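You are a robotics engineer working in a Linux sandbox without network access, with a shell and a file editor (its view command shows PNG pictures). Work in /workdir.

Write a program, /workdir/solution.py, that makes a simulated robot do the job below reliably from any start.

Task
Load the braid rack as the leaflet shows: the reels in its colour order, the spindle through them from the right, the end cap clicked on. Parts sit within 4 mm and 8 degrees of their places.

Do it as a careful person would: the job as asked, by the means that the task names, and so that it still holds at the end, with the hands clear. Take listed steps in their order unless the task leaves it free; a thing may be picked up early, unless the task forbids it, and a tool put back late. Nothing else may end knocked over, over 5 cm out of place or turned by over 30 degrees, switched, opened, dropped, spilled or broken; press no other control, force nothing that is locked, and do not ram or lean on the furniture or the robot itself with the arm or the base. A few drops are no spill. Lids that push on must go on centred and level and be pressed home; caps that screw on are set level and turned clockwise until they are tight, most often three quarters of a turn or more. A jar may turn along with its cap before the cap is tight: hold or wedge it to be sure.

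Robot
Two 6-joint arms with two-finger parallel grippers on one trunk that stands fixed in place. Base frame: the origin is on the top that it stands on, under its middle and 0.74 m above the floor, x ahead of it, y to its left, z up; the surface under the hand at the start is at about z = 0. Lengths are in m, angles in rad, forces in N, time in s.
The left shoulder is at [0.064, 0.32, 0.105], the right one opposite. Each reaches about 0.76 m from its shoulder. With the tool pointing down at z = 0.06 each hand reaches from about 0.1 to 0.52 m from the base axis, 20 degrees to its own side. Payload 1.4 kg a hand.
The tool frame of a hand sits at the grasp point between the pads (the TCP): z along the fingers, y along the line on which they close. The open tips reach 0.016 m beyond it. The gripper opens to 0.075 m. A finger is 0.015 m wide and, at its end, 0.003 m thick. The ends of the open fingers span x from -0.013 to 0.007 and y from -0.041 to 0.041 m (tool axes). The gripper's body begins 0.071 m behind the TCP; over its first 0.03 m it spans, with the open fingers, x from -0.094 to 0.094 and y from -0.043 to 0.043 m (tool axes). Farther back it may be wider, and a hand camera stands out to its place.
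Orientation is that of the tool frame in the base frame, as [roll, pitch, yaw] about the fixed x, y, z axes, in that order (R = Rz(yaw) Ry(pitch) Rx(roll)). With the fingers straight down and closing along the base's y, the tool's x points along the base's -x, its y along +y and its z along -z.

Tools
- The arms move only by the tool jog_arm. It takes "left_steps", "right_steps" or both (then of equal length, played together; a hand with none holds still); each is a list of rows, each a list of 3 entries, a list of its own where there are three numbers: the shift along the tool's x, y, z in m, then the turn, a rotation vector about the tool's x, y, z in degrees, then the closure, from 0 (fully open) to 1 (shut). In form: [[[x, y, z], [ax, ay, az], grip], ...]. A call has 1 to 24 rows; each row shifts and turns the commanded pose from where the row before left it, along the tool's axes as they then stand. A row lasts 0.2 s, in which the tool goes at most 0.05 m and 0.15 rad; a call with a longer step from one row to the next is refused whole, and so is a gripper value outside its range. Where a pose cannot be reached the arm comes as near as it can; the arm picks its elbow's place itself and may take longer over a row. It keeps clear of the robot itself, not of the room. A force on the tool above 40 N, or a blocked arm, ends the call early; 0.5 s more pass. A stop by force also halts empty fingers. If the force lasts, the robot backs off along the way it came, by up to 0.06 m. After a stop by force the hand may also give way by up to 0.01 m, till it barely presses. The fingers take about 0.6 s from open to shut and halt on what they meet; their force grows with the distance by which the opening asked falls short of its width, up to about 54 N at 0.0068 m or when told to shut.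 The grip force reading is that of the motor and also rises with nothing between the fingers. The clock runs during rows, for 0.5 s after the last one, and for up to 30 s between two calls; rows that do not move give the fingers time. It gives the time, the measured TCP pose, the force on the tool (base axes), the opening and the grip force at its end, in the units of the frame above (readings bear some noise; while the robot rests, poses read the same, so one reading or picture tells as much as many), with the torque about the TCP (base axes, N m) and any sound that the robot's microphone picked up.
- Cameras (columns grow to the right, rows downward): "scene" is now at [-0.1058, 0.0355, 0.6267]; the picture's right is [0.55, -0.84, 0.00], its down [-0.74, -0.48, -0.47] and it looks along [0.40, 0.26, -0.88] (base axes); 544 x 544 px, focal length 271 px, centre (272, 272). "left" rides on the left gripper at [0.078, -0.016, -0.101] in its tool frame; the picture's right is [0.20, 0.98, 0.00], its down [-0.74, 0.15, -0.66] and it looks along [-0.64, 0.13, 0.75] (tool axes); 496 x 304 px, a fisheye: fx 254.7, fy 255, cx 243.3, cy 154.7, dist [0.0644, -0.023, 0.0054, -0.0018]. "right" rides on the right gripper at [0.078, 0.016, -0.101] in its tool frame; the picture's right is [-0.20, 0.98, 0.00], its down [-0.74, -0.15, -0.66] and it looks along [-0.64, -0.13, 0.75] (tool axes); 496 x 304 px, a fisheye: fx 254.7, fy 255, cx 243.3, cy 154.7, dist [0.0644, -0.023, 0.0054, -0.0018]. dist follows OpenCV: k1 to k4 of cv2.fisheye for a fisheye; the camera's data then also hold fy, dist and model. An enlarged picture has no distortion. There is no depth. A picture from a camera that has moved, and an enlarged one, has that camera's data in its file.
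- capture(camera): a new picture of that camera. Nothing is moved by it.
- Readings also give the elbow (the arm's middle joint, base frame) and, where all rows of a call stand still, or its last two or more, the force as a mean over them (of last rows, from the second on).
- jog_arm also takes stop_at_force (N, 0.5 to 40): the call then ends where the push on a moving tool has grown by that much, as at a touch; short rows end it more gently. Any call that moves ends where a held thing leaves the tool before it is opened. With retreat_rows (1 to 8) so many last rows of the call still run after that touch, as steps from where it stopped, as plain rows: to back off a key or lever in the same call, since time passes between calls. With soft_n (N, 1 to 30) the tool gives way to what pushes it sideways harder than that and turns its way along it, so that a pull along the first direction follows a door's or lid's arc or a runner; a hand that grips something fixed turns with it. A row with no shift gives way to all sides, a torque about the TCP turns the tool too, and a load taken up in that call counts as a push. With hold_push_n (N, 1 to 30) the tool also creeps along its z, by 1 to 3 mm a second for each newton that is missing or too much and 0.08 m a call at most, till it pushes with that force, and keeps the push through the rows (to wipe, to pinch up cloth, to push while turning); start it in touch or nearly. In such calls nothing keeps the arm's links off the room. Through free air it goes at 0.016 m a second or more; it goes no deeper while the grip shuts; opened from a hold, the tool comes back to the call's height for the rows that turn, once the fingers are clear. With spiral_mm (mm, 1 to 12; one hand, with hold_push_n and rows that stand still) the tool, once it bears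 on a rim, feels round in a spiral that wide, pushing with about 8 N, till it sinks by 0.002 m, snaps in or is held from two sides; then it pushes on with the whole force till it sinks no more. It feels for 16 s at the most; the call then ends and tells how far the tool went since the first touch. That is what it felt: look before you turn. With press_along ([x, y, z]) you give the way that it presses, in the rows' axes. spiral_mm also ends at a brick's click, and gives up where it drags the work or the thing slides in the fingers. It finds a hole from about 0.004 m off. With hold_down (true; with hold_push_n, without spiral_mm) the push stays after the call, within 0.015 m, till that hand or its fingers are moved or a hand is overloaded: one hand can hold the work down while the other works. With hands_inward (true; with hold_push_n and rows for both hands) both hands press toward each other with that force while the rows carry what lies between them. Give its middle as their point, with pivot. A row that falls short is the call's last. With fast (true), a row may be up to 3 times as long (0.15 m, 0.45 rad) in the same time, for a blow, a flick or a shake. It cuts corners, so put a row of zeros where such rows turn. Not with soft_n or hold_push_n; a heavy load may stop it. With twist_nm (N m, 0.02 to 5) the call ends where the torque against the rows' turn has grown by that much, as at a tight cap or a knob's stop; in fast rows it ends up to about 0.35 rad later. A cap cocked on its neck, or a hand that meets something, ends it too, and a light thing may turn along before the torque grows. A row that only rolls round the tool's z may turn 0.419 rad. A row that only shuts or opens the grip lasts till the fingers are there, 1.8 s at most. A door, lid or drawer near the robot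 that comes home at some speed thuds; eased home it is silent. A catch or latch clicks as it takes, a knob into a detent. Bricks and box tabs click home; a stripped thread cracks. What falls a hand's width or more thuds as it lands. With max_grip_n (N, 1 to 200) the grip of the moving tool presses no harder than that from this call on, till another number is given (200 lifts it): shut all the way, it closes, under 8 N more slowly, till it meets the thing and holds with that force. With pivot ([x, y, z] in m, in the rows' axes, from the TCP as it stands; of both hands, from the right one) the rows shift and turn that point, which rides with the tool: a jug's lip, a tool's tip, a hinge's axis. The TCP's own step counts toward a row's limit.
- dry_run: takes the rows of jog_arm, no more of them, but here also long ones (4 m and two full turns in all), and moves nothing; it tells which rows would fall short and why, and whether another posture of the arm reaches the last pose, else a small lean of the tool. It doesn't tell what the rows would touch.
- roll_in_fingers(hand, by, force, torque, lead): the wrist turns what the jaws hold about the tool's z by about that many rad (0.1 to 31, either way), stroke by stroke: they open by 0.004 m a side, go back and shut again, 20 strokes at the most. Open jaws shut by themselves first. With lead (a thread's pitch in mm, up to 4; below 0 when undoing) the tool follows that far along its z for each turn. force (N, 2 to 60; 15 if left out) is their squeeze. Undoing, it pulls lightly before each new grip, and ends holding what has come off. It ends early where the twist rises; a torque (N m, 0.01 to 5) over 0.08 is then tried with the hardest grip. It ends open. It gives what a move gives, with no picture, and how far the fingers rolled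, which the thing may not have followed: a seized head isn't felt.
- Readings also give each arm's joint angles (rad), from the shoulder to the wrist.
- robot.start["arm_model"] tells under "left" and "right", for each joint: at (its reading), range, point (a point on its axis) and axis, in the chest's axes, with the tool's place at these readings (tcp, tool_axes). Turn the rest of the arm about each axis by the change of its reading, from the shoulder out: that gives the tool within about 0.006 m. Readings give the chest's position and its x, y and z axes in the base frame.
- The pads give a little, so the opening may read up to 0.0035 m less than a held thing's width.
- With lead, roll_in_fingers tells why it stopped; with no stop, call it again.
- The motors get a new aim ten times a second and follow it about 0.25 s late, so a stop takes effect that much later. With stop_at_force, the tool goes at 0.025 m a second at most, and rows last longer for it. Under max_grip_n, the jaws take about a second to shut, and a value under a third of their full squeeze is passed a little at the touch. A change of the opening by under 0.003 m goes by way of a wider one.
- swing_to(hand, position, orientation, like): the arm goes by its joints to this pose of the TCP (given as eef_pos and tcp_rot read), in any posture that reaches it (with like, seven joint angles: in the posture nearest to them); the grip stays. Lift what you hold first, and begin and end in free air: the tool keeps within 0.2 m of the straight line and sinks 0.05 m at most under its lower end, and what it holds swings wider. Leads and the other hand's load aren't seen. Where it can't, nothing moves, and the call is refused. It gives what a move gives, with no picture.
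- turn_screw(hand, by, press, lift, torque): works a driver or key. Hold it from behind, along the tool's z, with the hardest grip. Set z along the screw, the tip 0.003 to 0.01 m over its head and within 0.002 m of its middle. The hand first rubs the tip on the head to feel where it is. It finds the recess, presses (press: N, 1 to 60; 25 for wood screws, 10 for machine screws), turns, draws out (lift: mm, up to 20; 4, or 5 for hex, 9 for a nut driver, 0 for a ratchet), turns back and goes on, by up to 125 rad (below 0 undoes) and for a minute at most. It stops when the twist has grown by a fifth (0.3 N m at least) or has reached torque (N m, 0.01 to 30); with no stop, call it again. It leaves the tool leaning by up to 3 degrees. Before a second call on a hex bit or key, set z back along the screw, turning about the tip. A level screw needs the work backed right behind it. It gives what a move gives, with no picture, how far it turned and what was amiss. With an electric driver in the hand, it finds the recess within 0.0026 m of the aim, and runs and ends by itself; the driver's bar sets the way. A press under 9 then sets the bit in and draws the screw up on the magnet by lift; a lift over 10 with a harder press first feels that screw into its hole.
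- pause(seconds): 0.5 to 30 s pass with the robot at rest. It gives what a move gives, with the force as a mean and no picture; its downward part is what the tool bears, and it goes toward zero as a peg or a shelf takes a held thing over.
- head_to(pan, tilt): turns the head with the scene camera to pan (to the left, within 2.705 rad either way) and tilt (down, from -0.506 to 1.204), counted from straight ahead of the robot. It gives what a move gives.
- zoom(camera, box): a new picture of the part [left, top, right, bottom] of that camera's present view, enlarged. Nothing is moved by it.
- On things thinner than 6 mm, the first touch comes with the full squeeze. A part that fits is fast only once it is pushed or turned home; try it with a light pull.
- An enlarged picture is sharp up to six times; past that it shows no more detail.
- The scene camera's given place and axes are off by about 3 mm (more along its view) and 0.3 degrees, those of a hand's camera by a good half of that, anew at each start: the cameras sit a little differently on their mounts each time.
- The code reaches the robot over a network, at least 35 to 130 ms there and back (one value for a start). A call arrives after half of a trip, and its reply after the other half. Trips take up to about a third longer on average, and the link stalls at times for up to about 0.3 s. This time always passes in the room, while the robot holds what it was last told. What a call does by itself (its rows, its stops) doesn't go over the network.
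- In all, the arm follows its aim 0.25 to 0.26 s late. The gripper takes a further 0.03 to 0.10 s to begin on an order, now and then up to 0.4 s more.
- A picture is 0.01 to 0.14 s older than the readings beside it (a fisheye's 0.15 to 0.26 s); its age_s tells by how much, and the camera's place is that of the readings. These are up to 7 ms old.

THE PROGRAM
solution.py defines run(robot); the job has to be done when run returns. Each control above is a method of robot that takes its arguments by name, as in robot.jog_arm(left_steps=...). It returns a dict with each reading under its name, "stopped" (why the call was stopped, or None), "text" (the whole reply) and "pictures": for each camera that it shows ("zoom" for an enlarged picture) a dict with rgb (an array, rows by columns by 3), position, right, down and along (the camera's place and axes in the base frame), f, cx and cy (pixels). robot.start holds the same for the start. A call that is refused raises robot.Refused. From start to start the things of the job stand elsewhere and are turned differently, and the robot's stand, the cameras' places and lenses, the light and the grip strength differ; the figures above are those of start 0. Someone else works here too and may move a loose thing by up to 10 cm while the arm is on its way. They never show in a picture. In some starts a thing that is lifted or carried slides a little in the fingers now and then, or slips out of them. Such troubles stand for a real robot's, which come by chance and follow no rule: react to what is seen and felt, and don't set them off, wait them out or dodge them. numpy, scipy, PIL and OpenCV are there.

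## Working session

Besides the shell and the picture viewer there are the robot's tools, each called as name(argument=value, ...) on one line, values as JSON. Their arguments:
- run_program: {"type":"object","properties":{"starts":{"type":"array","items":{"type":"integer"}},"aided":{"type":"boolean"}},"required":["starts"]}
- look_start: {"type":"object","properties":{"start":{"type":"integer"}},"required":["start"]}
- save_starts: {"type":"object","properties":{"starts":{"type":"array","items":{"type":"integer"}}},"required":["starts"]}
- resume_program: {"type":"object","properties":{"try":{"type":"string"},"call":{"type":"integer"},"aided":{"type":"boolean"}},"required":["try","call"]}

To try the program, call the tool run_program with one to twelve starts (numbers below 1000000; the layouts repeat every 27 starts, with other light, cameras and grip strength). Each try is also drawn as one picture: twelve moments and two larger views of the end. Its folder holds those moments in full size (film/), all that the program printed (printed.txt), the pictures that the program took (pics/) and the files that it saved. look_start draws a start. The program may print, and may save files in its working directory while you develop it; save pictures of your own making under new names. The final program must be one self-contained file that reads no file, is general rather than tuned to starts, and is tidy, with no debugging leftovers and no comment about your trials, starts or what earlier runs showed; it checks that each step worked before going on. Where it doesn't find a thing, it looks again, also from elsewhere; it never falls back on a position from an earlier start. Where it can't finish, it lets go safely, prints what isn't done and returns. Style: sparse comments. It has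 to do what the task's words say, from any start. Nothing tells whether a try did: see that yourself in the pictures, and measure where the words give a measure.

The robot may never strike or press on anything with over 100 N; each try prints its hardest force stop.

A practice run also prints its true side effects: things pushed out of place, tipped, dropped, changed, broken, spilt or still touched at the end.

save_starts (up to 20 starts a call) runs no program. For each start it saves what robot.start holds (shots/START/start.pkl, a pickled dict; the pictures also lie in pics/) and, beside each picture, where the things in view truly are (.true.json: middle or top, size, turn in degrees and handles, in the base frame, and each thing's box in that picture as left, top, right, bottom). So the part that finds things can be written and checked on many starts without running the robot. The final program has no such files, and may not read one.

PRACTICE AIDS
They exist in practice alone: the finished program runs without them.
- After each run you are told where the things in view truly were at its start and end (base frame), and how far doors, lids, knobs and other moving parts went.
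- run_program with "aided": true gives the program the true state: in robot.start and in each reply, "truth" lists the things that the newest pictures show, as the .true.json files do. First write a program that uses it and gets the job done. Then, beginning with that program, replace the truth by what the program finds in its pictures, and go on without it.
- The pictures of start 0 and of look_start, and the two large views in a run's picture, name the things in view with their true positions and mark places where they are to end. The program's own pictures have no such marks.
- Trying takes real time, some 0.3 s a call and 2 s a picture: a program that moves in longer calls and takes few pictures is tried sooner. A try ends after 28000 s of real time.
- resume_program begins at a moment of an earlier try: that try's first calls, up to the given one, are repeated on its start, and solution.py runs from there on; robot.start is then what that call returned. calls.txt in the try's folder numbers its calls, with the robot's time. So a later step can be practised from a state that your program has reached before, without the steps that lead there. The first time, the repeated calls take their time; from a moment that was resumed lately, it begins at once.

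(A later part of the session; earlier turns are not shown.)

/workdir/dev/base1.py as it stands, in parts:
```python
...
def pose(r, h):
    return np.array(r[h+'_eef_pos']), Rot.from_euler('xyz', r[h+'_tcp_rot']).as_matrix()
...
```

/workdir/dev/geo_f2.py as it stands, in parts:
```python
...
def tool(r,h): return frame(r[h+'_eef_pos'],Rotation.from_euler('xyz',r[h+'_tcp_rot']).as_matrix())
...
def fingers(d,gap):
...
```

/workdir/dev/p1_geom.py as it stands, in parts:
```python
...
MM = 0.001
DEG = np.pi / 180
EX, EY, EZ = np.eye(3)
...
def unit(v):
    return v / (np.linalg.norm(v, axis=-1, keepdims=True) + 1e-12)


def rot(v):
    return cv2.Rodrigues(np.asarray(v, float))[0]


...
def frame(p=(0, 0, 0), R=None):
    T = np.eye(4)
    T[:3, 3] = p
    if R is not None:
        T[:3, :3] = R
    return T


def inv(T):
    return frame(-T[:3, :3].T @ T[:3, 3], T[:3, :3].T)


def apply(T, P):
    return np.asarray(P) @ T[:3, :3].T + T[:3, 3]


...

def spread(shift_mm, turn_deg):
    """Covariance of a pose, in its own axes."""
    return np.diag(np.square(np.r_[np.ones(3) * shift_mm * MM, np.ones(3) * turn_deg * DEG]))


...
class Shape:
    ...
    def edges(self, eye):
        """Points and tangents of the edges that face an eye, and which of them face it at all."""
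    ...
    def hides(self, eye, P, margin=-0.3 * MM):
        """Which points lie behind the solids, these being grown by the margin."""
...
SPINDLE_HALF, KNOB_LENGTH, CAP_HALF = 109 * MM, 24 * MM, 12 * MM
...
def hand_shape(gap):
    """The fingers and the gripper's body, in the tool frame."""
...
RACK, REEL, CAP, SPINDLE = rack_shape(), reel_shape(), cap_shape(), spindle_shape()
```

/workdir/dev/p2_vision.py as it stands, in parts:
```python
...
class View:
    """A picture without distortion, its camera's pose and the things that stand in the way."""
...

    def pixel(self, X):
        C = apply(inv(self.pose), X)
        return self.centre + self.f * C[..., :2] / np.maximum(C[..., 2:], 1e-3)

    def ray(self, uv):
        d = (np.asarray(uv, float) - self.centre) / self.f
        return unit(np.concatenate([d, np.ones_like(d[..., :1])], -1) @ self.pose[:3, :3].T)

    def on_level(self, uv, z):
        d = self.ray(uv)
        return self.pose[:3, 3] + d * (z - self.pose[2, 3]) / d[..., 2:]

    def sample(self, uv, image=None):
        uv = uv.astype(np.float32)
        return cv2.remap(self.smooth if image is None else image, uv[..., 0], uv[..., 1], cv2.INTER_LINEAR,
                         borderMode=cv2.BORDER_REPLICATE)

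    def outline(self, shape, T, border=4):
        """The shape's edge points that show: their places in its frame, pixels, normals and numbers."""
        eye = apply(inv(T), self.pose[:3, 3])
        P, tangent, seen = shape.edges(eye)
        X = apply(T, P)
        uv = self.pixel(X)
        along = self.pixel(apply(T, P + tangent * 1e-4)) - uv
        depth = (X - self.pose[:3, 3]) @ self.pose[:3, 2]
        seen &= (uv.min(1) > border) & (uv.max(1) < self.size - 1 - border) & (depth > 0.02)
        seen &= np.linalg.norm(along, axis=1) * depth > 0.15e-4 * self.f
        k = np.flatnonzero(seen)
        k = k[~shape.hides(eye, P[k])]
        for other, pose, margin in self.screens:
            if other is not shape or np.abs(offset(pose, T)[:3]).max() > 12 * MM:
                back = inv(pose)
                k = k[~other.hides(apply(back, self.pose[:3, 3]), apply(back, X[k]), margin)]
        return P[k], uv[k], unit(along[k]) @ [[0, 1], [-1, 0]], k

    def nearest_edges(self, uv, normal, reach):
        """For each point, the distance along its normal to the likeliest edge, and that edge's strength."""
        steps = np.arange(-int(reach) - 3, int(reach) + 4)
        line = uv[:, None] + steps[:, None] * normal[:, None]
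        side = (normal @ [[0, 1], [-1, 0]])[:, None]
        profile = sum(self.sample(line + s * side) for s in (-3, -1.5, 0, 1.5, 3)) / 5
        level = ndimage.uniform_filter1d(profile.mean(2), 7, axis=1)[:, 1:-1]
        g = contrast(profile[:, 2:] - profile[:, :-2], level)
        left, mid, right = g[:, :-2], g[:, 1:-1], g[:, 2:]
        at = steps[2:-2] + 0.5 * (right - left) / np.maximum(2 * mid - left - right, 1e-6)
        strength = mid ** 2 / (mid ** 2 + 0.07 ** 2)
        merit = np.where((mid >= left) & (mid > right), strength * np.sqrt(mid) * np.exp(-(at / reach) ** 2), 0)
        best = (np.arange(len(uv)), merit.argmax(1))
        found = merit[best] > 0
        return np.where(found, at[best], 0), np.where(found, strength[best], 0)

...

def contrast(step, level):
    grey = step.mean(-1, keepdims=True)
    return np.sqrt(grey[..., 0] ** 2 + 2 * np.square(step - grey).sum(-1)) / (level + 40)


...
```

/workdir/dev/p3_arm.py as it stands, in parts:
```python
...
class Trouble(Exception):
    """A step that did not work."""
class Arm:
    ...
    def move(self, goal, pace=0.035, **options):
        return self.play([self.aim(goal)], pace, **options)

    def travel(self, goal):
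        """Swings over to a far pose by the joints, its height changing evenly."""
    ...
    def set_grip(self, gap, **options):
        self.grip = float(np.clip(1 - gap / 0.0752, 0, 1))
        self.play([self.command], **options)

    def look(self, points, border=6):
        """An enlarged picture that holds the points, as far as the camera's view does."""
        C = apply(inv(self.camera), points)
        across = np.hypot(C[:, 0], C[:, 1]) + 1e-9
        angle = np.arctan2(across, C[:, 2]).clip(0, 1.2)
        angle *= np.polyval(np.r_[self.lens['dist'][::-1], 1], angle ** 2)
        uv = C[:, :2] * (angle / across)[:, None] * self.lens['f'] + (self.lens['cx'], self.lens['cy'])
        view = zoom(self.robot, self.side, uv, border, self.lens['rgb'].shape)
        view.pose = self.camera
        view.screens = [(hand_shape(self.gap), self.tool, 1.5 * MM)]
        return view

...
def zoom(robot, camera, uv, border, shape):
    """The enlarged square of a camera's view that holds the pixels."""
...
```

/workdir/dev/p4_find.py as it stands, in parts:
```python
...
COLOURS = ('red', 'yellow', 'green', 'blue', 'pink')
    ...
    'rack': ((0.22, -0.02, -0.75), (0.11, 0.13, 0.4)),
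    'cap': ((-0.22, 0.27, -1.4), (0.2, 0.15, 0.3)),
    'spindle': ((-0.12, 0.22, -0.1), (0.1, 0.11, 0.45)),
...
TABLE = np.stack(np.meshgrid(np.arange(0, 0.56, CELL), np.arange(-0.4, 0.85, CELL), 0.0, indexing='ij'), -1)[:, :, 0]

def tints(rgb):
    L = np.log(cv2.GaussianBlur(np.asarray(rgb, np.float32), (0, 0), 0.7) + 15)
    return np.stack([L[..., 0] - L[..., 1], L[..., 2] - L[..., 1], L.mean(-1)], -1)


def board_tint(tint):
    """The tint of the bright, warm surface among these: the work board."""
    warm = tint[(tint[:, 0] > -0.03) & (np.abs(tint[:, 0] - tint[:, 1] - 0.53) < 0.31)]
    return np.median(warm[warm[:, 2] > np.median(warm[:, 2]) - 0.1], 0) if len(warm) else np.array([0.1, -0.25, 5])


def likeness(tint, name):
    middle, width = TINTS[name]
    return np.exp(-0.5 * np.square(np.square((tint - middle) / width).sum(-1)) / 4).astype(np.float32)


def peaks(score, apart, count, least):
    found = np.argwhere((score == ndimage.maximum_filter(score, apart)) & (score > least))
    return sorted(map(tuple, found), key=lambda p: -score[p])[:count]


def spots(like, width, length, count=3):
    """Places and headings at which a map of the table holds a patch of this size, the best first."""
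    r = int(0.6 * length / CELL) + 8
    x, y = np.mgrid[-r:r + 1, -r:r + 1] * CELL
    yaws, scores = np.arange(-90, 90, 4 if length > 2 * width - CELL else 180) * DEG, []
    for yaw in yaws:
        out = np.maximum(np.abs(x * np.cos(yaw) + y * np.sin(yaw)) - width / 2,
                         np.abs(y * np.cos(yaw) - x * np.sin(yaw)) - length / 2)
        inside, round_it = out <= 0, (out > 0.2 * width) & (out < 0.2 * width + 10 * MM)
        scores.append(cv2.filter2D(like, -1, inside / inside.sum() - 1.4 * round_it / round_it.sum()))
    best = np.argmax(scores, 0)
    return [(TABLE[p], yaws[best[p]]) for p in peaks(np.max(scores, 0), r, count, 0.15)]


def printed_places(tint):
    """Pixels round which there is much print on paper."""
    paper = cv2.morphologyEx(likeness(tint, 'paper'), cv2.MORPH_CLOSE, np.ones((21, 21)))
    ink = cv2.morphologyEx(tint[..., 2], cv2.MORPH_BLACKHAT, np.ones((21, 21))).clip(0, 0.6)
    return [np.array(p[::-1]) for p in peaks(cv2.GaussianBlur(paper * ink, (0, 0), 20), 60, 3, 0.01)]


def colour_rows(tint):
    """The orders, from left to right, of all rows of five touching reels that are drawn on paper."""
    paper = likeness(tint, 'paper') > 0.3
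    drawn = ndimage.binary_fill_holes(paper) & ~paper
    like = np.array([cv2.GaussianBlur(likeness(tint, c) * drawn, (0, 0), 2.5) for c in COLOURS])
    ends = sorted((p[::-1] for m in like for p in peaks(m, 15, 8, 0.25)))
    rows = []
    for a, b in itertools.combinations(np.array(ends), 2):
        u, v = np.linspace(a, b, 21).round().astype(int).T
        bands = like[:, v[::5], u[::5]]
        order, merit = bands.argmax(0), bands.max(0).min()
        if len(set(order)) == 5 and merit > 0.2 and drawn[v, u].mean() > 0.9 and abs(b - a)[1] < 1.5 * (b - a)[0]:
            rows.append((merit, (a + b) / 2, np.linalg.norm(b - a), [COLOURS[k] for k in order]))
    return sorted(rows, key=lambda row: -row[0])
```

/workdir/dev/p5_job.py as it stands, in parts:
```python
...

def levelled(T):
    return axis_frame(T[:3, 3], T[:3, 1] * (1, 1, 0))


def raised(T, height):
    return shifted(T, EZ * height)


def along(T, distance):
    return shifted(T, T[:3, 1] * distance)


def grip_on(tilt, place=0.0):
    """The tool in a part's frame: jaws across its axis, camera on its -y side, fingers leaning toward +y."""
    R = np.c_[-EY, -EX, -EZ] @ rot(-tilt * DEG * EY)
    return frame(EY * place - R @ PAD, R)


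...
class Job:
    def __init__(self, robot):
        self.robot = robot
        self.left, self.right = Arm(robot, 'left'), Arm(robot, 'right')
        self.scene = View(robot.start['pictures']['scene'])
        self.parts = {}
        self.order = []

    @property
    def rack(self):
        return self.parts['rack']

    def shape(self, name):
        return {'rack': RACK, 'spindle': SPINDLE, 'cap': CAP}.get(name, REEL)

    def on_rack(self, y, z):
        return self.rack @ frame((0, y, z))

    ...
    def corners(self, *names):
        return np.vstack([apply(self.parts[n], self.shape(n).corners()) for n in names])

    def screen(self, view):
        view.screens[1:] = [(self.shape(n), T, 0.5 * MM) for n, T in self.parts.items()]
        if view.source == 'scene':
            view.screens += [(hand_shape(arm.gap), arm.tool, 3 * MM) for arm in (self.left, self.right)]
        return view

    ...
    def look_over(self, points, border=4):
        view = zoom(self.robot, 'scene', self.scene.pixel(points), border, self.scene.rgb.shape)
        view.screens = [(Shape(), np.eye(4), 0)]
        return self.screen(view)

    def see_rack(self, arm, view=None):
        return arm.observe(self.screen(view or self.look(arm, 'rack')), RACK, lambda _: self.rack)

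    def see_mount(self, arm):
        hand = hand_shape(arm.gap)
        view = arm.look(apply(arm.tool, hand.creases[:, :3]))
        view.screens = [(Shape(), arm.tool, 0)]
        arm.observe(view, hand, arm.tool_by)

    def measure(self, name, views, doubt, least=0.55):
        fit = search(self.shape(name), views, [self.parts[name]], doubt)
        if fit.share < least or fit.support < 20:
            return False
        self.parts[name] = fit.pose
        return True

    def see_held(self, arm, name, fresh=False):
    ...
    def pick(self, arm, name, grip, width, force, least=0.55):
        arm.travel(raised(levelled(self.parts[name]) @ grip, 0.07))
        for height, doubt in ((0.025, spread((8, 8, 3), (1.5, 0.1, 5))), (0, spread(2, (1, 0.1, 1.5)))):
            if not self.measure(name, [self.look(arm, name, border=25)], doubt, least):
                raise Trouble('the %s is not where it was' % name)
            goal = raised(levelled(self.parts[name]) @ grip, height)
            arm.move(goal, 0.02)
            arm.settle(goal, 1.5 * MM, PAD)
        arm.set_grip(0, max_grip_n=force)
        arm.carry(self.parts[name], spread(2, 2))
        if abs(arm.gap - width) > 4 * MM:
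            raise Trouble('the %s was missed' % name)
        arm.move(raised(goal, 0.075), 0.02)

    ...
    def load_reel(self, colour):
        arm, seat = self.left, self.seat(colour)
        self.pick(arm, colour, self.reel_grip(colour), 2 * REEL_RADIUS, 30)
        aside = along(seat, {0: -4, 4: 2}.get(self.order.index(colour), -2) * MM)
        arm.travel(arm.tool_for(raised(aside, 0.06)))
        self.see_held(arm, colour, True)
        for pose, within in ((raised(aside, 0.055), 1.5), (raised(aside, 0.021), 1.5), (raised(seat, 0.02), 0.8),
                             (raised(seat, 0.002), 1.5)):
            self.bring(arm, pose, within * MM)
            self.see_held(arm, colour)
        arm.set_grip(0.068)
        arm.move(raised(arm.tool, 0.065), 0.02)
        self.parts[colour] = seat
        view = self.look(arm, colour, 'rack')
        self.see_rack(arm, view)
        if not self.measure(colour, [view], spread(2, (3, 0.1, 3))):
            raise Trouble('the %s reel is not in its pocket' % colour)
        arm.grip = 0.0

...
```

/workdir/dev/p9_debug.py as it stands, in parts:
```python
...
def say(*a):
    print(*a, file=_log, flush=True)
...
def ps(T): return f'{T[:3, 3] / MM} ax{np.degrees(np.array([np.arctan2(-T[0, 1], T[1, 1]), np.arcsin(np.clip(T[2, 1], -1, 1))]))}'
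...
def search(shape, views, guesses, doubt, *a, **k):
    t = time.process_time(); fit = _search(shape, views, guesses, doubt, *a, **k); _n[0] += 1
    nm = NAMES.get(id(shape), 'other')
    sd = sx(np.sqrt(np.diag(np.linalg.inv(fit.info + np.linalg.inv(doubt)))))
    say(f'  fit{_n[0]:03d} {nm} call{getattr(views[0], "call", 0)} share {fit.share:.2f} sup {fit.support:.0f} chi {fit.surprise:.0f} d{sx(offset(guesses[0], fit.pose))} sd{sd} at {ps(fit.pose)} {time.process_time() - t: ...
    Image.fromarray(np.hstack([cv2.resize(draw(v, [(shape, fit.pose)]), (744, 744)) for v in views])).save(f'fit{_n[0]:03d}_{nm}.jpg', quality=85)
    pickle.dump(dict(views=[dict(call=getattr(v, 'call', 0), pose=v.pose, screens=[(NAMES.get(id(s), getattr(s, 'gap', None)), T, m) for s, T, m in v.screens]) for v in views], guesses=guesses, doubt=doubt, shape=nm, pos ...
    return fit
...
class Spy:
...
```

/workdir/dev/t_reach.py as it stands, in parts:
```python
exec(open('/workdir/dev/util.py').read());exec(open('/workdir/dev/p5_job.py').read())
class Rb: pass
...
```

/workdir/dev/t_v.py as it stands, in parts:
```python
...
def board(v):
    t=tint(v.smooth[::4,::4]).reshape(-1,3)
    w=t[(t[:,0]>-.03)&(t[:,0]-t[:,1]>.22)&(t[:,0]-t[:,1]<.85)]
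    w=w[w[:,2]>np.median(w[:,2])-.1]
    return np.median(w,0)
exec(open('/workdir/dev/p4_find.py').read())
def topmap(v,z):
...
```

View /workdir/m.png

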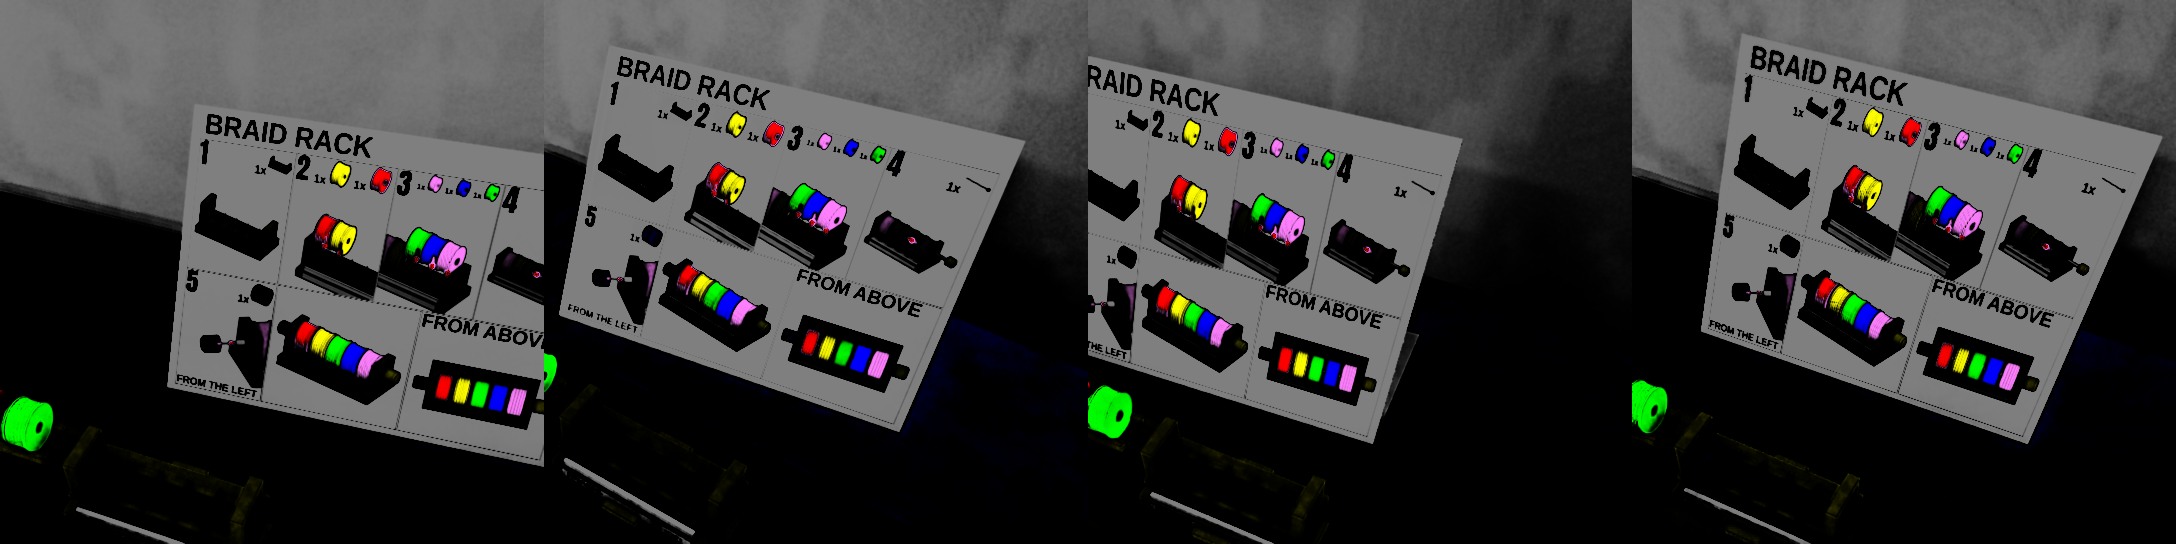

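View /workdir/m2.png

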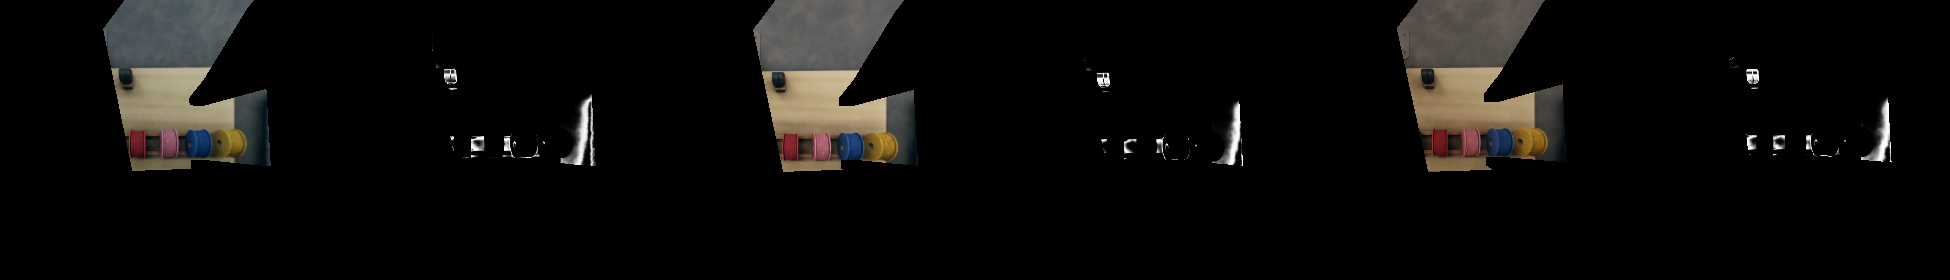

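```bash
cd /workdir; python3 - <<'E'
s=open('dev/p4_find.py').read()
s=s.replace("""    'cap': ((-0.22, 0.27, -1.4), (0.2, 0.15, 0.3)),""","""    'cap': ((-0.27, 0.29, -1.55), (0.2, 0.12, 0.45)),""")
s=s.replace("""    return [(TABLE[p], yaws[best[p]]) for p in peaks(np.max(scores, 0), r, count, 0.15)]
""","""    return [(TABLE[p], yaws[best[p]]) for p in peaks(cv2.GaussianBlur(np.max(scores, 0), (0, 0), 1), r, count, 0.15)]
""")
s=s.replace("""            rows.append((merit, (a + b) / 2, np.linalg.norm(b - a), [COLOURS[k] for k in order]))
    return sorted(rows, key=lambda row: -row[0])
""","""            rows.append([COLOURS[k] for k in order])
    return rows
""").replace("""        order, merit = bands.argmax(0), bands.max(0).min()
        if len(set(order)) == 5 and merit > 0.2 and drawn[v, u].mean() > 0.9 and abs(b - a)[1] < 1.5 * (b - a)[0]:""","""        order = bands.argmax(0)
        if len(set(order)) == 5 and bands.max(0).min() > 0.4 and drawn[v, u].mean() > 0.9:""")
s=s.replace('''def tints(rgb):
    L = np.log(cv2.GaussianBlur(np.asarray(rgb, np.float32), (0, 0), 0.7) + 15)
''','''def tints(rgb):
    L = np.log(np.asarray(rgb, np.float32) + 15)
''')
s=s.replace('''def printed_places(tint):''','''def stances(name, place, yaw):
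    """The poses in which a part may lie at a spot, and the doubt of each."""
    def turned(*angles):
        return [frame(place, rot(EZ * (yaw + a * DEG))) for a in angles]
    if name == 'rack':
        return [raised(T, -0.025) for T in turned(0)], spread(7, (0.2, 0.2, 3))
    if name == 'spindle':
        return [along(T, -KNOB_LENGTH / 2) for T in turned(0, 180)], spread((4, 10, 6), (2, 0.1, 2))
    if name == 'cap':
        return turned(*range(0, 360, 30)), spread(7, (2, 0.1, 12))
    return turned(*range(0, 180, 30)), spread((9, 9, 6), (2, 0.1, 12))


def printed_places(tint):''')
open('dev/p4_find.py','w').write(s)

s=open('dev/p5_job.py').read()
a=s.index('def levelled'); b=s.index('def grip_on')
helpers=s[a:b]; s=s[:a]+s[b:]
g=open('dev/p1_geom.py').read()
g=g.replace('def spread(',helpers+'def spread(')
open('dev/p1_geom.py','w').write(g)
s=s.replace('''        self.order = []
''','''        self.order = []
        self.board = {}
''')
s=s.replace('''    def measure(self, name, views, doubt, least=0.55):
        fit = search(self.shape(name), views, [self.parts[name]], doubt)
        if fit.share < least or fit.support < 20:
            return False
        self.parts[name] = fit.pose
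        return True
''','''    def measure(self, name, view, guesses, doubt, least=0.55, keep=4):
        fit = search(self.shape(name), [view], guesses, doubt, keep=keep)
        if fit.share < least or fit.support < 20:
            return False
        if name in COLOURS:
            uv = view.outline(REEL, fit.pose)[1]
            tint = tints(view.sample(((uv + uv.mean(0)) / 2)[None])) - self.board[view.source]
            if likeness(tint, name).mean() < 0.25:
                return False
        self.parts[name] = fit.pose
        return True

    def seek(self, names, arm=None):
        """Looks for parts with a hand's camera or the head's: by colour first, then by shape in a close view."""
        camera, eye = (arm.side, arm.camera[:3, 3]) if arm else ('scene', self.scene.pose[:3, 3])
        rgb = np.asarray(self.robot.capture(camera=camera)['pictures'][camera]['rgb'])
        floor = self.rack[2, 3] if 'rack' in self.parts else 0.01
        for name in [n for n in names if n not in self.parts]:
            width, length, height, least = PATCHES.get(name, PATCHES['reel'])
            X = TABLE + EZ * (floor + height)
            uv = (arm or self.scene).pixel(X)
            seen = ((uv > 0) & (uv < rgb.shape[1::-1])).all(-1) & (unit(eye - X)[..., 2] > 0.62)
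            if arm:
                seen[seen] = ~hand_shape(arm.gap).hides(*(apply(inv(arm.tool), P) for P in (eye, X[seen])), 4 * MM)
            tint = tints(sample(rgb, uv))
            self.board[camera] = board_tint(tint[seen])
            for place, yaw in spots(likeness(tint - self.board[camera], name) * seen, width, length):
                guesses, doubt = stances(name, place + EZ * (floor + height), yaw)
                points = np.vstack([apply(T, self.shape(name).corners()) for T in guesses])
                view = self.screen(arm.look(points, 10)) if arm else self.look_over(points, 6)
                if self.measure(name, view, guesses, doubt, least, 10):
                    break
        return all(n in self.parts for n in names)

    def survey(self, arm, *names):
        """Finds parts from where the hand is or from the head, else from above the board, stretch by stretch."""
        if all(n in self.parts for n in names) or self.seek(names, arm) or self.seek(names):
            return
        for x, y in LOOKOUTS[arm.side]:
            arm.travel(self.rack @ frame((x, y, 0.115)) @ grip_on(-10))
            if self.seek(names, arm):
                return
        raise Trouble('not found: ' + ', '.join(n for n in names if n not in self.parts))

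    def glances(self):
        """Turns the head about, for as long as the caller asks for another view."""
        pan, tilt = self.robot.start['head pan, tilt']
        yield
        for turn, nod in ((0.5, 0), (-0.5, 0), (0, -0.3), (0, 0)):
            self.robot.head_to(pan=pan + turn, tilt=tilt + nod)
            self.scene = View(self.robot.capture(camera='scene')['pictures']['scene'])
            yield

    def find_rack(self):
        if not any(self.seek(['rack']) for _ in self.glances()):
            raise Trouble('the rack was not found')

    def read_leaflet(self):
        for _ in self.glances():
            places = printed_places(tints(self.scene.smooth) - self.board['scene'])
            for uv in sorted(places, key=lambda p: np.linalg.norm(p - self.scene.pixel(self.rack[:3, 3]))):
                view = zoom(self.robot, 'scene', uv[None], 0.18 * self.scene.size, self.scene.rgb.shape)
                rows = colour_rows(tints(view.smooth) - self.board['scene'])
                if rows and all(row == rows[0] for row in rows):
                    self.order = rows[0]
                    return
        raise Trouble('the leaflet could not be read')

    def calibrate(self, arm, *stations):
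        """Shows a hand's camera the rack and its own fingers."""
        for y, z, tilt in stations:
            arm.travel(self.on_rack(y, z) @ grip_on(tilt))
            if not self.see_rack(arm):
                raise Trouble('the %s hand does not see the rack' % arm.side)
        self.see_mount(arm)
''')
s=s.replace('''self.measure(name, [self.look(arm, name, border=25)], doubt, least)''','''self.measure(name, self.look(arm, name, border=25), [self.parts[name]], doubt, least)''')
s=s.replace('''self.measure(colour, [view], spread(2, (3, 0.1, 3)))''','''self.measure(colour, view, [seat], spread(2, (3, 0.1, 3)))''')
s=s.replace('''MM


def grip_on''','''MM
LOOKOUTS = {'left': ((0, 0.2), (-0.05, 0.25), (0, 0.32), (-0.05, 0.4), (0.05, 0.12), (0, -0.05)),
            'right': ((-0.05, -0.3), (0, -0.4), (0.05, -0.25))}

# Width and length of the patch that a part shows from above, its height over the board, the least share of its edges.
PATCHES = {'rack': (0.09, 0.18, 0.025, 0.55), 'spindle': (0.008, 0.19, 0.022, 0.45),
           'cap': (0.024, 0.024, 0.019, 0.55), 'reel': (0.04, 0.04, 0.029, 0.55)}


def grip_on''')
s+='''
    def release(self, arm):
        arm.set_grip(min(arm.gap + 0.026, 0.075))
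        arm.move(raised(arm.tool, max(self.rack[2, 3] + 0.12 - arm.tool[2, 3], 0)), 0.02)
        arm.grip = 0.0

    def park(self, arm):
        arm.travel(self.on_rack(0.25 if arm is self.left else -0.27, 0.115) @ grip_on(0))

    def attempt(self, arm, name, step):
        for tries_left in (2, 1, 0):
            try:
                self.survey(arm, name)
                return step()
            except Trouble as trouble:
                print('trouble', trouble)
                if not tries_left:
                    raise
                self.release(arm)
                self.parts.pop(name, None)

    def work(self):
        self.find_rack()
        self.read_leaflet()
        self.calibrate(self.left, (-0.03, 0.115, 0), (0.03, 0.115, 20))
        self.survey(self.left, *COLOURS, 'cap')
        for colour in self.order:
            self.attempt(self.left, colour, lambda: self.load_reel(colour))
        self.park(self.left)
        self.calibrate(self.right, (-0.1, 0.1, 25), (-0.2, 0.09, 25))
        self.attempt(self.right, 'spindle', self.thread_spindle)
        self.attempt(self.left, 'cap', self.fit_cap)
        for arm in (self.left, self.right):
            self.release(arm)
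            self.park(arm)
'''
open('dev/p5_job.py','w').write(s)

s=open('dev/p3_arm.py').read()
s=s.replace('''    def look(self, points, border=6):
        """An enlarged picture that holds the points, as far as the camera's view does."""
        C = apply(inv(self.camera), points)
        across = np.hypot(C[:, 0], C[:, 1]) + 1e-9
        angle = np.arctan2(across, C[:, 2]).clip(0, 1.2)
        angle *= np.polyval(np.r_[self.lens['dist'][::-1], 1], angle ** 2)
        uv = C[:, :2] * (angle / across)[:, None] * self.lens['f'] + (self.lens['cx'], self.lens['cy'])
        view = zoom(self.robot, self.side, uv, border, self.lens['rgb'].shape)
''','''    def pixel(self, X):
        C = apply(inv(self.camera), X)
        across = np.linalg.norm(C[..., :2], axis=-1, keepdims=True) + 1e-9
        angle = np.arctan2(across, C[..., 2:]).clip(0, 1.4)
        angle *= np.polyval(np.r_[self.lens['dist'][::-1], 1], angle ** 2)
        return C[..., :2] * angle / across * self.lens['f'] + (self.lens['cx'], self.lens['cy'])

    def look(self, points, border=6):
        """An enlarged picture that holds the points, as far as the camera's view does."""
        view = zoom(self.robot, self.side, self.pixel(points), border, self.lens['rgb'].shape)
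''')
open('dev/p3_arm.py','w').write(s)

s=open('dev/p2_vision.py').read()
a=s.index('    def on_level'); b=s.index('    def outline')
s=s[:a]+s[b:]
s=s.replace('sum(self.sample(line + s * side)','sum(sample(self.smooth, line + s * side)')
s=s.replace('''def contrast(''','''def sample(image, uv):
    uv = uv.astype(np.float32)
    return cv2.remap(image, uv[..., 0], uv[..., 1], cv2.INTER_LINEAR, borderMode=cv2.BORDER_REPLICATE)


def contrast(''')
open('dev/p2_vision.py','w').write(s)
s=open('dev/p5_job.py').read()
s=s.replace("tints(view.sample(((uv + uv.mean(0)) / 2)[None]))","tints(sample(view.smooth, (uv[None] + uv.mean(0)) / 2))")
open('dev/p5_job.py','w').write(s)
E
cat > dev/x10.py <<'E'
def run(robot):
    robot = Spy(robot); job = Job(robot)
    try:
        job.find_rack(); job.read_leaflet(); say(job.order)
        job.calibrate(job.left, (-0.03, 0.115, 0), (0.03, 0.115, 20))
        job.survey(job.left, *COLOURS, 'cap')
        job.survey(job.left, 'spindle')
        for n, T in job.parts.items(): say('PART', n, ps(inv(job.rack) @ T))
    except Exception:
        say(traceback.format_exc()); print(traceback.format_exc()[-600:])
E
python3 - <<'E'
import pickle
s=pickle.load(open('/workdir/shots/0/start.pkl','rb'));print([k for k in s], s.get('head pan, tilt'))
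E
dev/build.sh p9_debug.py x10.py; cat dev/lg.sh; cat dev/x3.py | head -40
```

```text
['stopped', 'text', 'time_s', 'left_eef_pos', 'left_tcp_rot', 'left_wrist_force', 'left_ft_torque', 'left_finger_gap', 'left_gripper_force', 'left_joint angles', 'left_elbow', 'right_eef_pos', 'right_tcp_rot', 'right_wrist_force', 'right_ft_torque', 'right_finger_gap', 'right_gripper_force', 'right_joint angles', 'right_elbow', 'chest position', 'chest axes', 'head pan, tilt', 'pictures', 'arm_model'] [0.579, 1.077]
1184 ../solution.py
#!/bin/sh
# lg.sh RUN [from] : condensed log
python3 - "$@" <<'P'
import sys,re,glob
d=glob.glob('/workdir/runs/'+sys.argv[1]+'*')[0];lo=int(sys.argv[2]) if len(sys.argv)>2 else 0;hi=int(sys.argv[3]) if len(sys.argv)>3 else 10**6;n=0
for l in open(d+'/log.txt'):
    m=re.match(r'(\d+) t',l)
    if m:n=int(m.group(1))
    if not lo<=n<=hi or 'settle' in l and 'settled False' not in l:continue
    if 'truth' in l[:9]:
        l=re.sub(r"\('braid reel', \(0.289, [0-9.]+, 0.041\)[^)]*\)|\('braid reel', \(0.259, [0-9.]+, 0.05[78]\)[^)]*\)|\('end cap', \(0.154, 0.45, 0.033\)[^)]*\)",'',l);l=re.sub(' +',' ',l)
        if '(' not in l:continue
    l=re.sub(r' sd\[[^]]*\]| [0-9.]+s (observe|measure).*|<_run_code| gf [0-9.]+','',l);l=re.sub(r'(?<=\S) +',' ',l).replace('[ ','[')
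    print(l.rstrip()[:200])
P
def run(robot):
    robot = Spy(robot); job = restore(robot, '/workdir/runs/010_start2/ck_before.pkl')
    try:
        arm = job.right; home = job.on_rack(-0.005, HOLE_HEIGHT); TIP = np.array([0, .109, 0])
        tip = lambda: say('TIP', apply(inv(job.rack) @ arm.part, TIP) / MM - (0, -90, 46.6), ps(arm.part))
        L = job.left
        L.travel(job.on_rack(-0.075, 0.115) @ frame(R=rot(EZ * -75 * DEG)) @ grip_on(0) @ frame((0.03, 0, 0)))
        job.see_rack(L)
        def side():
            v = job.screen(L.look(apply(job.rack, [(x, y, z) for x in (-.03, .03) for y in (-.14, -.06) for z in (0, .07)]), 2)); job.see_rack(L, v)
            f = search(SPINDLE, [v], [arm.part], spread(2, (0.5, .1, .5))); say('SIDE', apply(inv(job.rack) @ f.pose, TIP) / MM - (0, -90, 46.6))
        job.see_held(arm, 'spindle', spread(2, (2, .1, 1)), 0.3); tip(); side()
        for k in range(5):
            e = apply(along(home, -0.199), TIP) - apply(arm.part, TIP)
            arm.nudge(e, apply(inv(arm.tool) @ arm.part, TIP)); tip()
            job.see_held(arm, 'spindle', spread(.3, (.3, .1, .3)), 0.3); tip()
        side()
        L.travel(job.on_rack(0.25, 0.115) @ grip_on(0))
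        checkpoint(job, 'aimed')
        for k in range(4):
            arm.nudge(home[:3, 1] * 0.005, apply(inv(arm.tool) @ arm.part, TIP), pace=0.003); tip()
            v = job.look_over(job.corners('spindle', 'rack'))
        checkpoint(job, 'in')
    except Exception:
        say(traceback.format_exc()); print(traceback.format_exc()[-600:])
```

run_program(starts=[4,6,10,11,15,21])

```text
start 4: the program ran to its end; ended at 74 s after 39 calls; force stops 0; side effects: none; picture: runs/020_start4/film.png
truly, at the start (base frame, m): braid reel middle [0.289, 0.475, 0.041], turned 145.0 degrees; braid reel middle [0.289, 0.64, 0.041], turned 145.0 degrees; braid reel middle [0.289, 0.42, 0.041], turned 145.0 degrees; braid reel middle [0.289, 0.585, 0.041], turned 145.0 degrees; braid reel middle [0.289, 0.53, 0.041], turned 145.0 degrees; steel spindle middle [0.154, 0.025, 0.037], turned -83.0 degrees; end cap middle [0.154, 0.45, 0.033], turned 90.0 degrees; fabric bolt middle [0.414, -0.31, 0.02], turned -89.0 degrees; braid board middle [0.239, 0.25, 0.02], turned -90.0 degrees; braid rack middle [0.259, 0.25, 0.046], turned -90.0 degrees; braid leaflet middle [0.529, 0.125, 0.133], turned -85.0 degrees; fabric bolt middle [0.414, 0.81, 0.02], turned -91.0 degrees
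truly, at the end (base frame, m): braid reel middle [0.289, 0.475, 0.041], turned 145.0 degrees; braid reel middle [0.289, 0.64, 0.041], turned 145.0 degrees; braid reel middle [0.289, 0.42, 0.041], turned 145.0 degrees; braid reel middle [0.289, 0.585, 0.041], turned 145.0 degrees; braid reel middle [0.289, 0.53, 0.041], turned 145.0 degrees; steel spindle middle [0.154, 0.025, 0.037], turned -83.0 degrees; end cap middle [0.154, 0.45, 0.033], turned 90.0 degrees; braid rack middle [0.259, 0.25, 0.046], turned -90.0 degrees; fabric bolt middle [0.414, -0.31, 0.02], turned -89.0 degrees; braid board middle [0.239, 0.25, 0.02], turned -90.0 degrees; braid leaflet middle [0.529, 0.125, 0.133], turned -85.0 degrees
Traceback (most recent call last):
  File "solution.py", line 1180, in run
    job.survey(job.left, *COLOURS, 'cap')
    ~~~~~~~~~~^^^^^^^^^^^^^^^^^^^^^^^^^^^
  File "solution.py", line 853, in survey
    raise Trouble('not found: ' + ', '.join(n for n in names if n not in self.parts))
<run_path>.Trouble: not found: yellow

start 6: the program ran to its end; ended at 69 s after 37 calls; force stops 0; side effects: none; picture: runs/020_start6/film.png
truly, at the start (base frame, m): braid reel middle [0.289, 0.475, 0.041], turned 145.0 degrees; braid reel middle [0.289, 0.64, 0.041], turned 145.0 degrees; braid reel middle [0.289, 0.42, 0.041], turned 145.0 degrees; braid reel middle [0.289, 0.585, 0.041], turned 145.0 degrees; braid reel middle [0.289, 0.53, 0.041], turned 145.0 degrees; steel spindle middle [0.154, 0.025, 0.037], turned -83.0 degrees; end cap middle [0.154, 0.45, 0.033], turned 90.0 degrees; fabric bolt middle [0.414, -0.31, 0.02], turned -89.0 degrees; fabric bolt middle [0.414, 0.81, 0.02], turned -91.0 degrees; braid board middle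 [0.239, 0.25, 0.02], turned -90.0 degrees; braid rack middle [0.259, 0.25, 0.046], turned -90.0 degrees
truly, at the end (base frame, m): braid reel middle [0.289, 0.475, 0.041], turned 145.0 degrees; braid reel middle [0.289, 0.64, 0.041], turned 145.0 degrees; braid reel middle [0.289, 0.42, 0.041], turned 145.0 degrees; braid reel middle [0.289, 0.585, 0.041], turned 145.0 degrees; braid reel middle [0.289, 0.53, 0.041], turned 145.0 degrees; steel spindle middle [0.154, 0.025, 0.037], turned -83.0 degrees; end cap middle [0.154, 0.45, 0.033], turned 90.0 degrees; fabric bolt middle [0.414, -0.31, 0.02], turned -89.0 degrees; fabric bolt middle [0.414, 0.81, 0.02], turned -91.0 degrees; braid rack middle [0.259, 0.25, 0.046], turned -90.0 degrees; braid board middle [0.239, 0.25, 0.02], turned -90.0 degrees; braid leaflet middle [0.522, 0.231, 0.133], turned -91.0 degrees

start 10: the program ran to its end; ended at 71 s after 38 calls; force stops 0; side effects: none; picture: runs/020_start10/film.png
truly, at the start (base frame, m): braid reel middle [0.289, 0.475, 0.041], turned 145.0 degrees; braid reel middle [0.289, 0.64, 0.041], turned 145.0 degrees; braid reel middle [0.289, 0.42, 0.041], turned 145.0 degrees; braid reel middle [0.289, 0.585, 0.041], turned 145.0 degrees; braid reel middle [0.289, 0.53, 0.041], turned 145.0 degrees; steel spindle middle [0.154, 0.025, 0.037], turned -83.0 degrees; end cap middle [0.154, 0.45, 0.033], turned 90.0 degrees; fabric bolt middle [0.414, -0.31, 0.02], turned -89.0 degrees; fabric bolt middle [0.414, 0.81, 0.02], turned -91.0 degrees; braid board middle [0.239, 0.25, 0.02], turned -90.0 degrees; braid rack middle [0.259, 0.25, 0.046], turned -90.0 degrees
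truly, at the end (base frame, m): braid reel middle [0.289, 0.475, 0.041], turned 145.0 degrees; braid reel middle [0.289, 0.64, 0.041], turned 145.0 degrees; braid reel middle [0.289, 0.42, 0.041], turned 145.0 degrees; braid reel middle [0.289, 0.585, 0.041], turned 145.0 degrees; braid reel middle [0.289, 0.53, 0.041], turned 145.0 degrees; steel spindle middle [0.154, 0.025, 0.037], turned -83.0 degrees; end cap middle [0.154, 0.45, 0.033], turned 90.0 degrees; fabric bolt middle [0.414, -0.31, 0.02], turned -89.0 degrees; fabric bolt middle [0.414, 0.81, 0.02], turned -91.0 degrees; braid rack middle [0.259, 0.25, 0.046], turned -90.0 degrees; braid board middle [0.239, 0.25, 0.02], turned -90.0 degrees; braid leaflet middle [0.53, 0.282, 0.133], turned -82.0 degrees

start 11: the program ran to its end; ended at 72 s after 40 calls; force stops 0; side effects: none; picture: runs/020_start11/film.png
truly, at the start (base frame, m): braid reel middle [0.289, 0.475, 0.041], turned 145.0 degrees; braid reel middle [0.289, 0.64, 0.041], turned 145.0 degrees; braid reel middle [0.289, 0.42, 0.041], turned 145.0 degrees; braid reel middle [0.289, 0.585, 0.041], turned 145.0 degrees; braid reel middle [0.289, 0.53, 0.041], turned 145.0 degrees; steel spindle middle [0.154, 0.025, 0.037], turned -83.0 degrees; end cap middle [0.154, 0.45, 0.033], turned 90.0 degrees; fabric bolt middle [0.414, -0.31, 0.02], turned -89.0 degrees; fabric bolt middle [0.414, 0.81, 0.02], turned -91.0 degrees; braid board middle [0.239, 0.25, 0.02], turned -90.0 degrees; braid rack middle [0.259, 0.25, 0.046], turned -90.0 degrees
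truly, at the end (base frame, m): braid reel middle [0.289, 0.475, 0.041], turned 145.0 degrees; braid reel middle [0.289, 0.64, 0.041], turned 145.0 degrees; braid reel middle [0.289, 0.42, 0.041], turned 145.0 degrees; braid reel middle [0.289, 0.585, 0.041], turned 145.0 degrees; braid reel middle [0.289, 0.53, 0.041], turned 145.0 degrees; steel spindle middle [0.154, 0.025, 0.037], turned -83.0 degrees; end cap middle [0.154, 0.45, 0.033], turned 90.0 degrees; fabric bolt middle [0.414, -0.31, 0.02], turned -89.0 degrees; fabric bolt middle [0.414, 0.81, 0.02], turned -91.0 degrees; braid leaflet middle [0.486, 0.366, 0.133], turned -86.0 degrees; braid rack middle [0.259, 0.25, 0.046], turned -90.0 degrees; braid board middle [0.239, 0.25, 0.02], turned -90.0 degrees

start 15: the program ran to its end; ended at 66 s after 36 calls; force stops 0; side effects: none; picture: runs/020_start15/film.png
truly, at the start (base frame, m): braid reel middle [0.289, 0.475, 0.041], turned 145.0 degrees; braid reel middle [0.289, 0.64, 0.041], turned 145.0 degrees; braid reel middle [0.289, 0.42, 0.041], turned 145.0 degrees; braid reel middle [0.289, 0.585, 0.041], turned 145.0 degrees; braid reel middle [0.289, 0.53, 0.041], turned 145.0 degrees; steel spindle middle [0.154, 0.025, 0.037], turned -83.0 degrees; end cap middle [0.154, 0.45, 0.033], turned 90.0 degrees; fabric bolt middle [0.414, -0.31, 0.02], turned -89.0 degrees; fabric bolt middle [0.414, 0.81, 0.02], turned -91.0 degrees; braid leaflet middle [0.523, 0.119, 0.133], turned -92.0 degrees
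truly, at the end (base frame, m): braid reel middle [0.289, 0.475, 0.041], turned 145.0 degrees; braid reel middle [0.289, 0.64, 0.041], turned 145.0 degrees; braid reel middle [0.289, 0.42, 0.041], turned 145.0 degrees; braid reel middle [0.289, 0.585, 0.041], turned 145.0 degrees; braid reel middle [0.289, 0.53, 0.041], turned 145.0 degrees; steel spindle middle [0.154, 0.025, 0.037], turned -83.0 degrees; fabric bolt middle [0.414, -0.31, 0.02], turned -89.0 degrees; braid rack middle [0.259, 0.25, 0.046], turned -90.0 degrees; braid board middle [0.239, 0.25, 0.02], turned -90.0 degrees; braid leaflet middle [0.523, 0.119, 0.133], turned -92.0 degrees
Traceback (most recent call last):
  File "solution.py", line 1180, in run
    job.survey(job.left, *COLOURS, 'cap')
    ~~~~~~~~~~^^^^^^^^^^^^^^^^^^^^^^^^^^^
  File "solution.py", line 853, in survey
    raise Trouble('not found: ' + ', '.join(n for n in names if n not in self.parts))
<run_path>.Trouble: not found: yellow

start 21: the program ran to its end; ended at 61 s after 33 calls; force stops 0; side effects: none; picture: runs/020_start21/film.png
truly, at the start (base frame, m): braid reel middle [0.289, 0.475, 0.041], turned 145.0 degrees; braid reel middle [0.289, 0.64, 0.041], turned 145.0 degrees; braid reel middle [0.289, 0.42, 0.041], turned 145.0 degrees; braid reel middle [0.289, 0.585, 0.041], turned 145.0 degrees; braid reel middle [0.289, 0.53, 0.041], turned 145.0 degrees; steel spindle middle [0.154, 0.025, 0.037], turned -83.0 degrees; end cap middle [0.154, 0.45, 0.033], turned 90.0 degrees; fabric bolt middle [0.414, -0.31, 0.02], turned -89.0 degrees; fabric bolt middle [0.414, 0.81, 0.02], turned -91.0 degrees; braid board middle [0.239, 0.25, 0.02], turned -90.0 degrees; braid rack middle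 [0.259, 0.25, 0.046], turned -90.0 degrees
truly, at the end (base frame, m): braid reel middle [0.289, 0.475, 0.041], turned 145.0 degrees; braid reel middle [0.289, 0.64, 0.041], turned 145.0 degrees; braid reel middle [0.289, 0.42, 0.041], turned 145.0 degrees; braid reel middle [0.289, 0.585, 0.041], turned 145.0 degrees; braid reel middle [0.289, 0.53, 0.041], turned 145.0 degrees; steel spindle middle [0.154, 0.025, 0.037], turned -83.0 degrees; end cap middle [0.154, 0.45, 0.033], turned 90.0 degrees; fabric bolt middle [0.414, -0.31, 0.02], turned -89.0 degrees; fabric bolt middle [0.414, 0.81, 0.02], turned -91.0 degrees; braid rack middle [0.259, 0.25, 0.046], turned -90.0 degrees; braid board middle [0.239, 0.25, 0.02], turned -90.0 degrees; braid leaflet middle [0.554, 0.244, 0.133], turned -87.0 degrees
```

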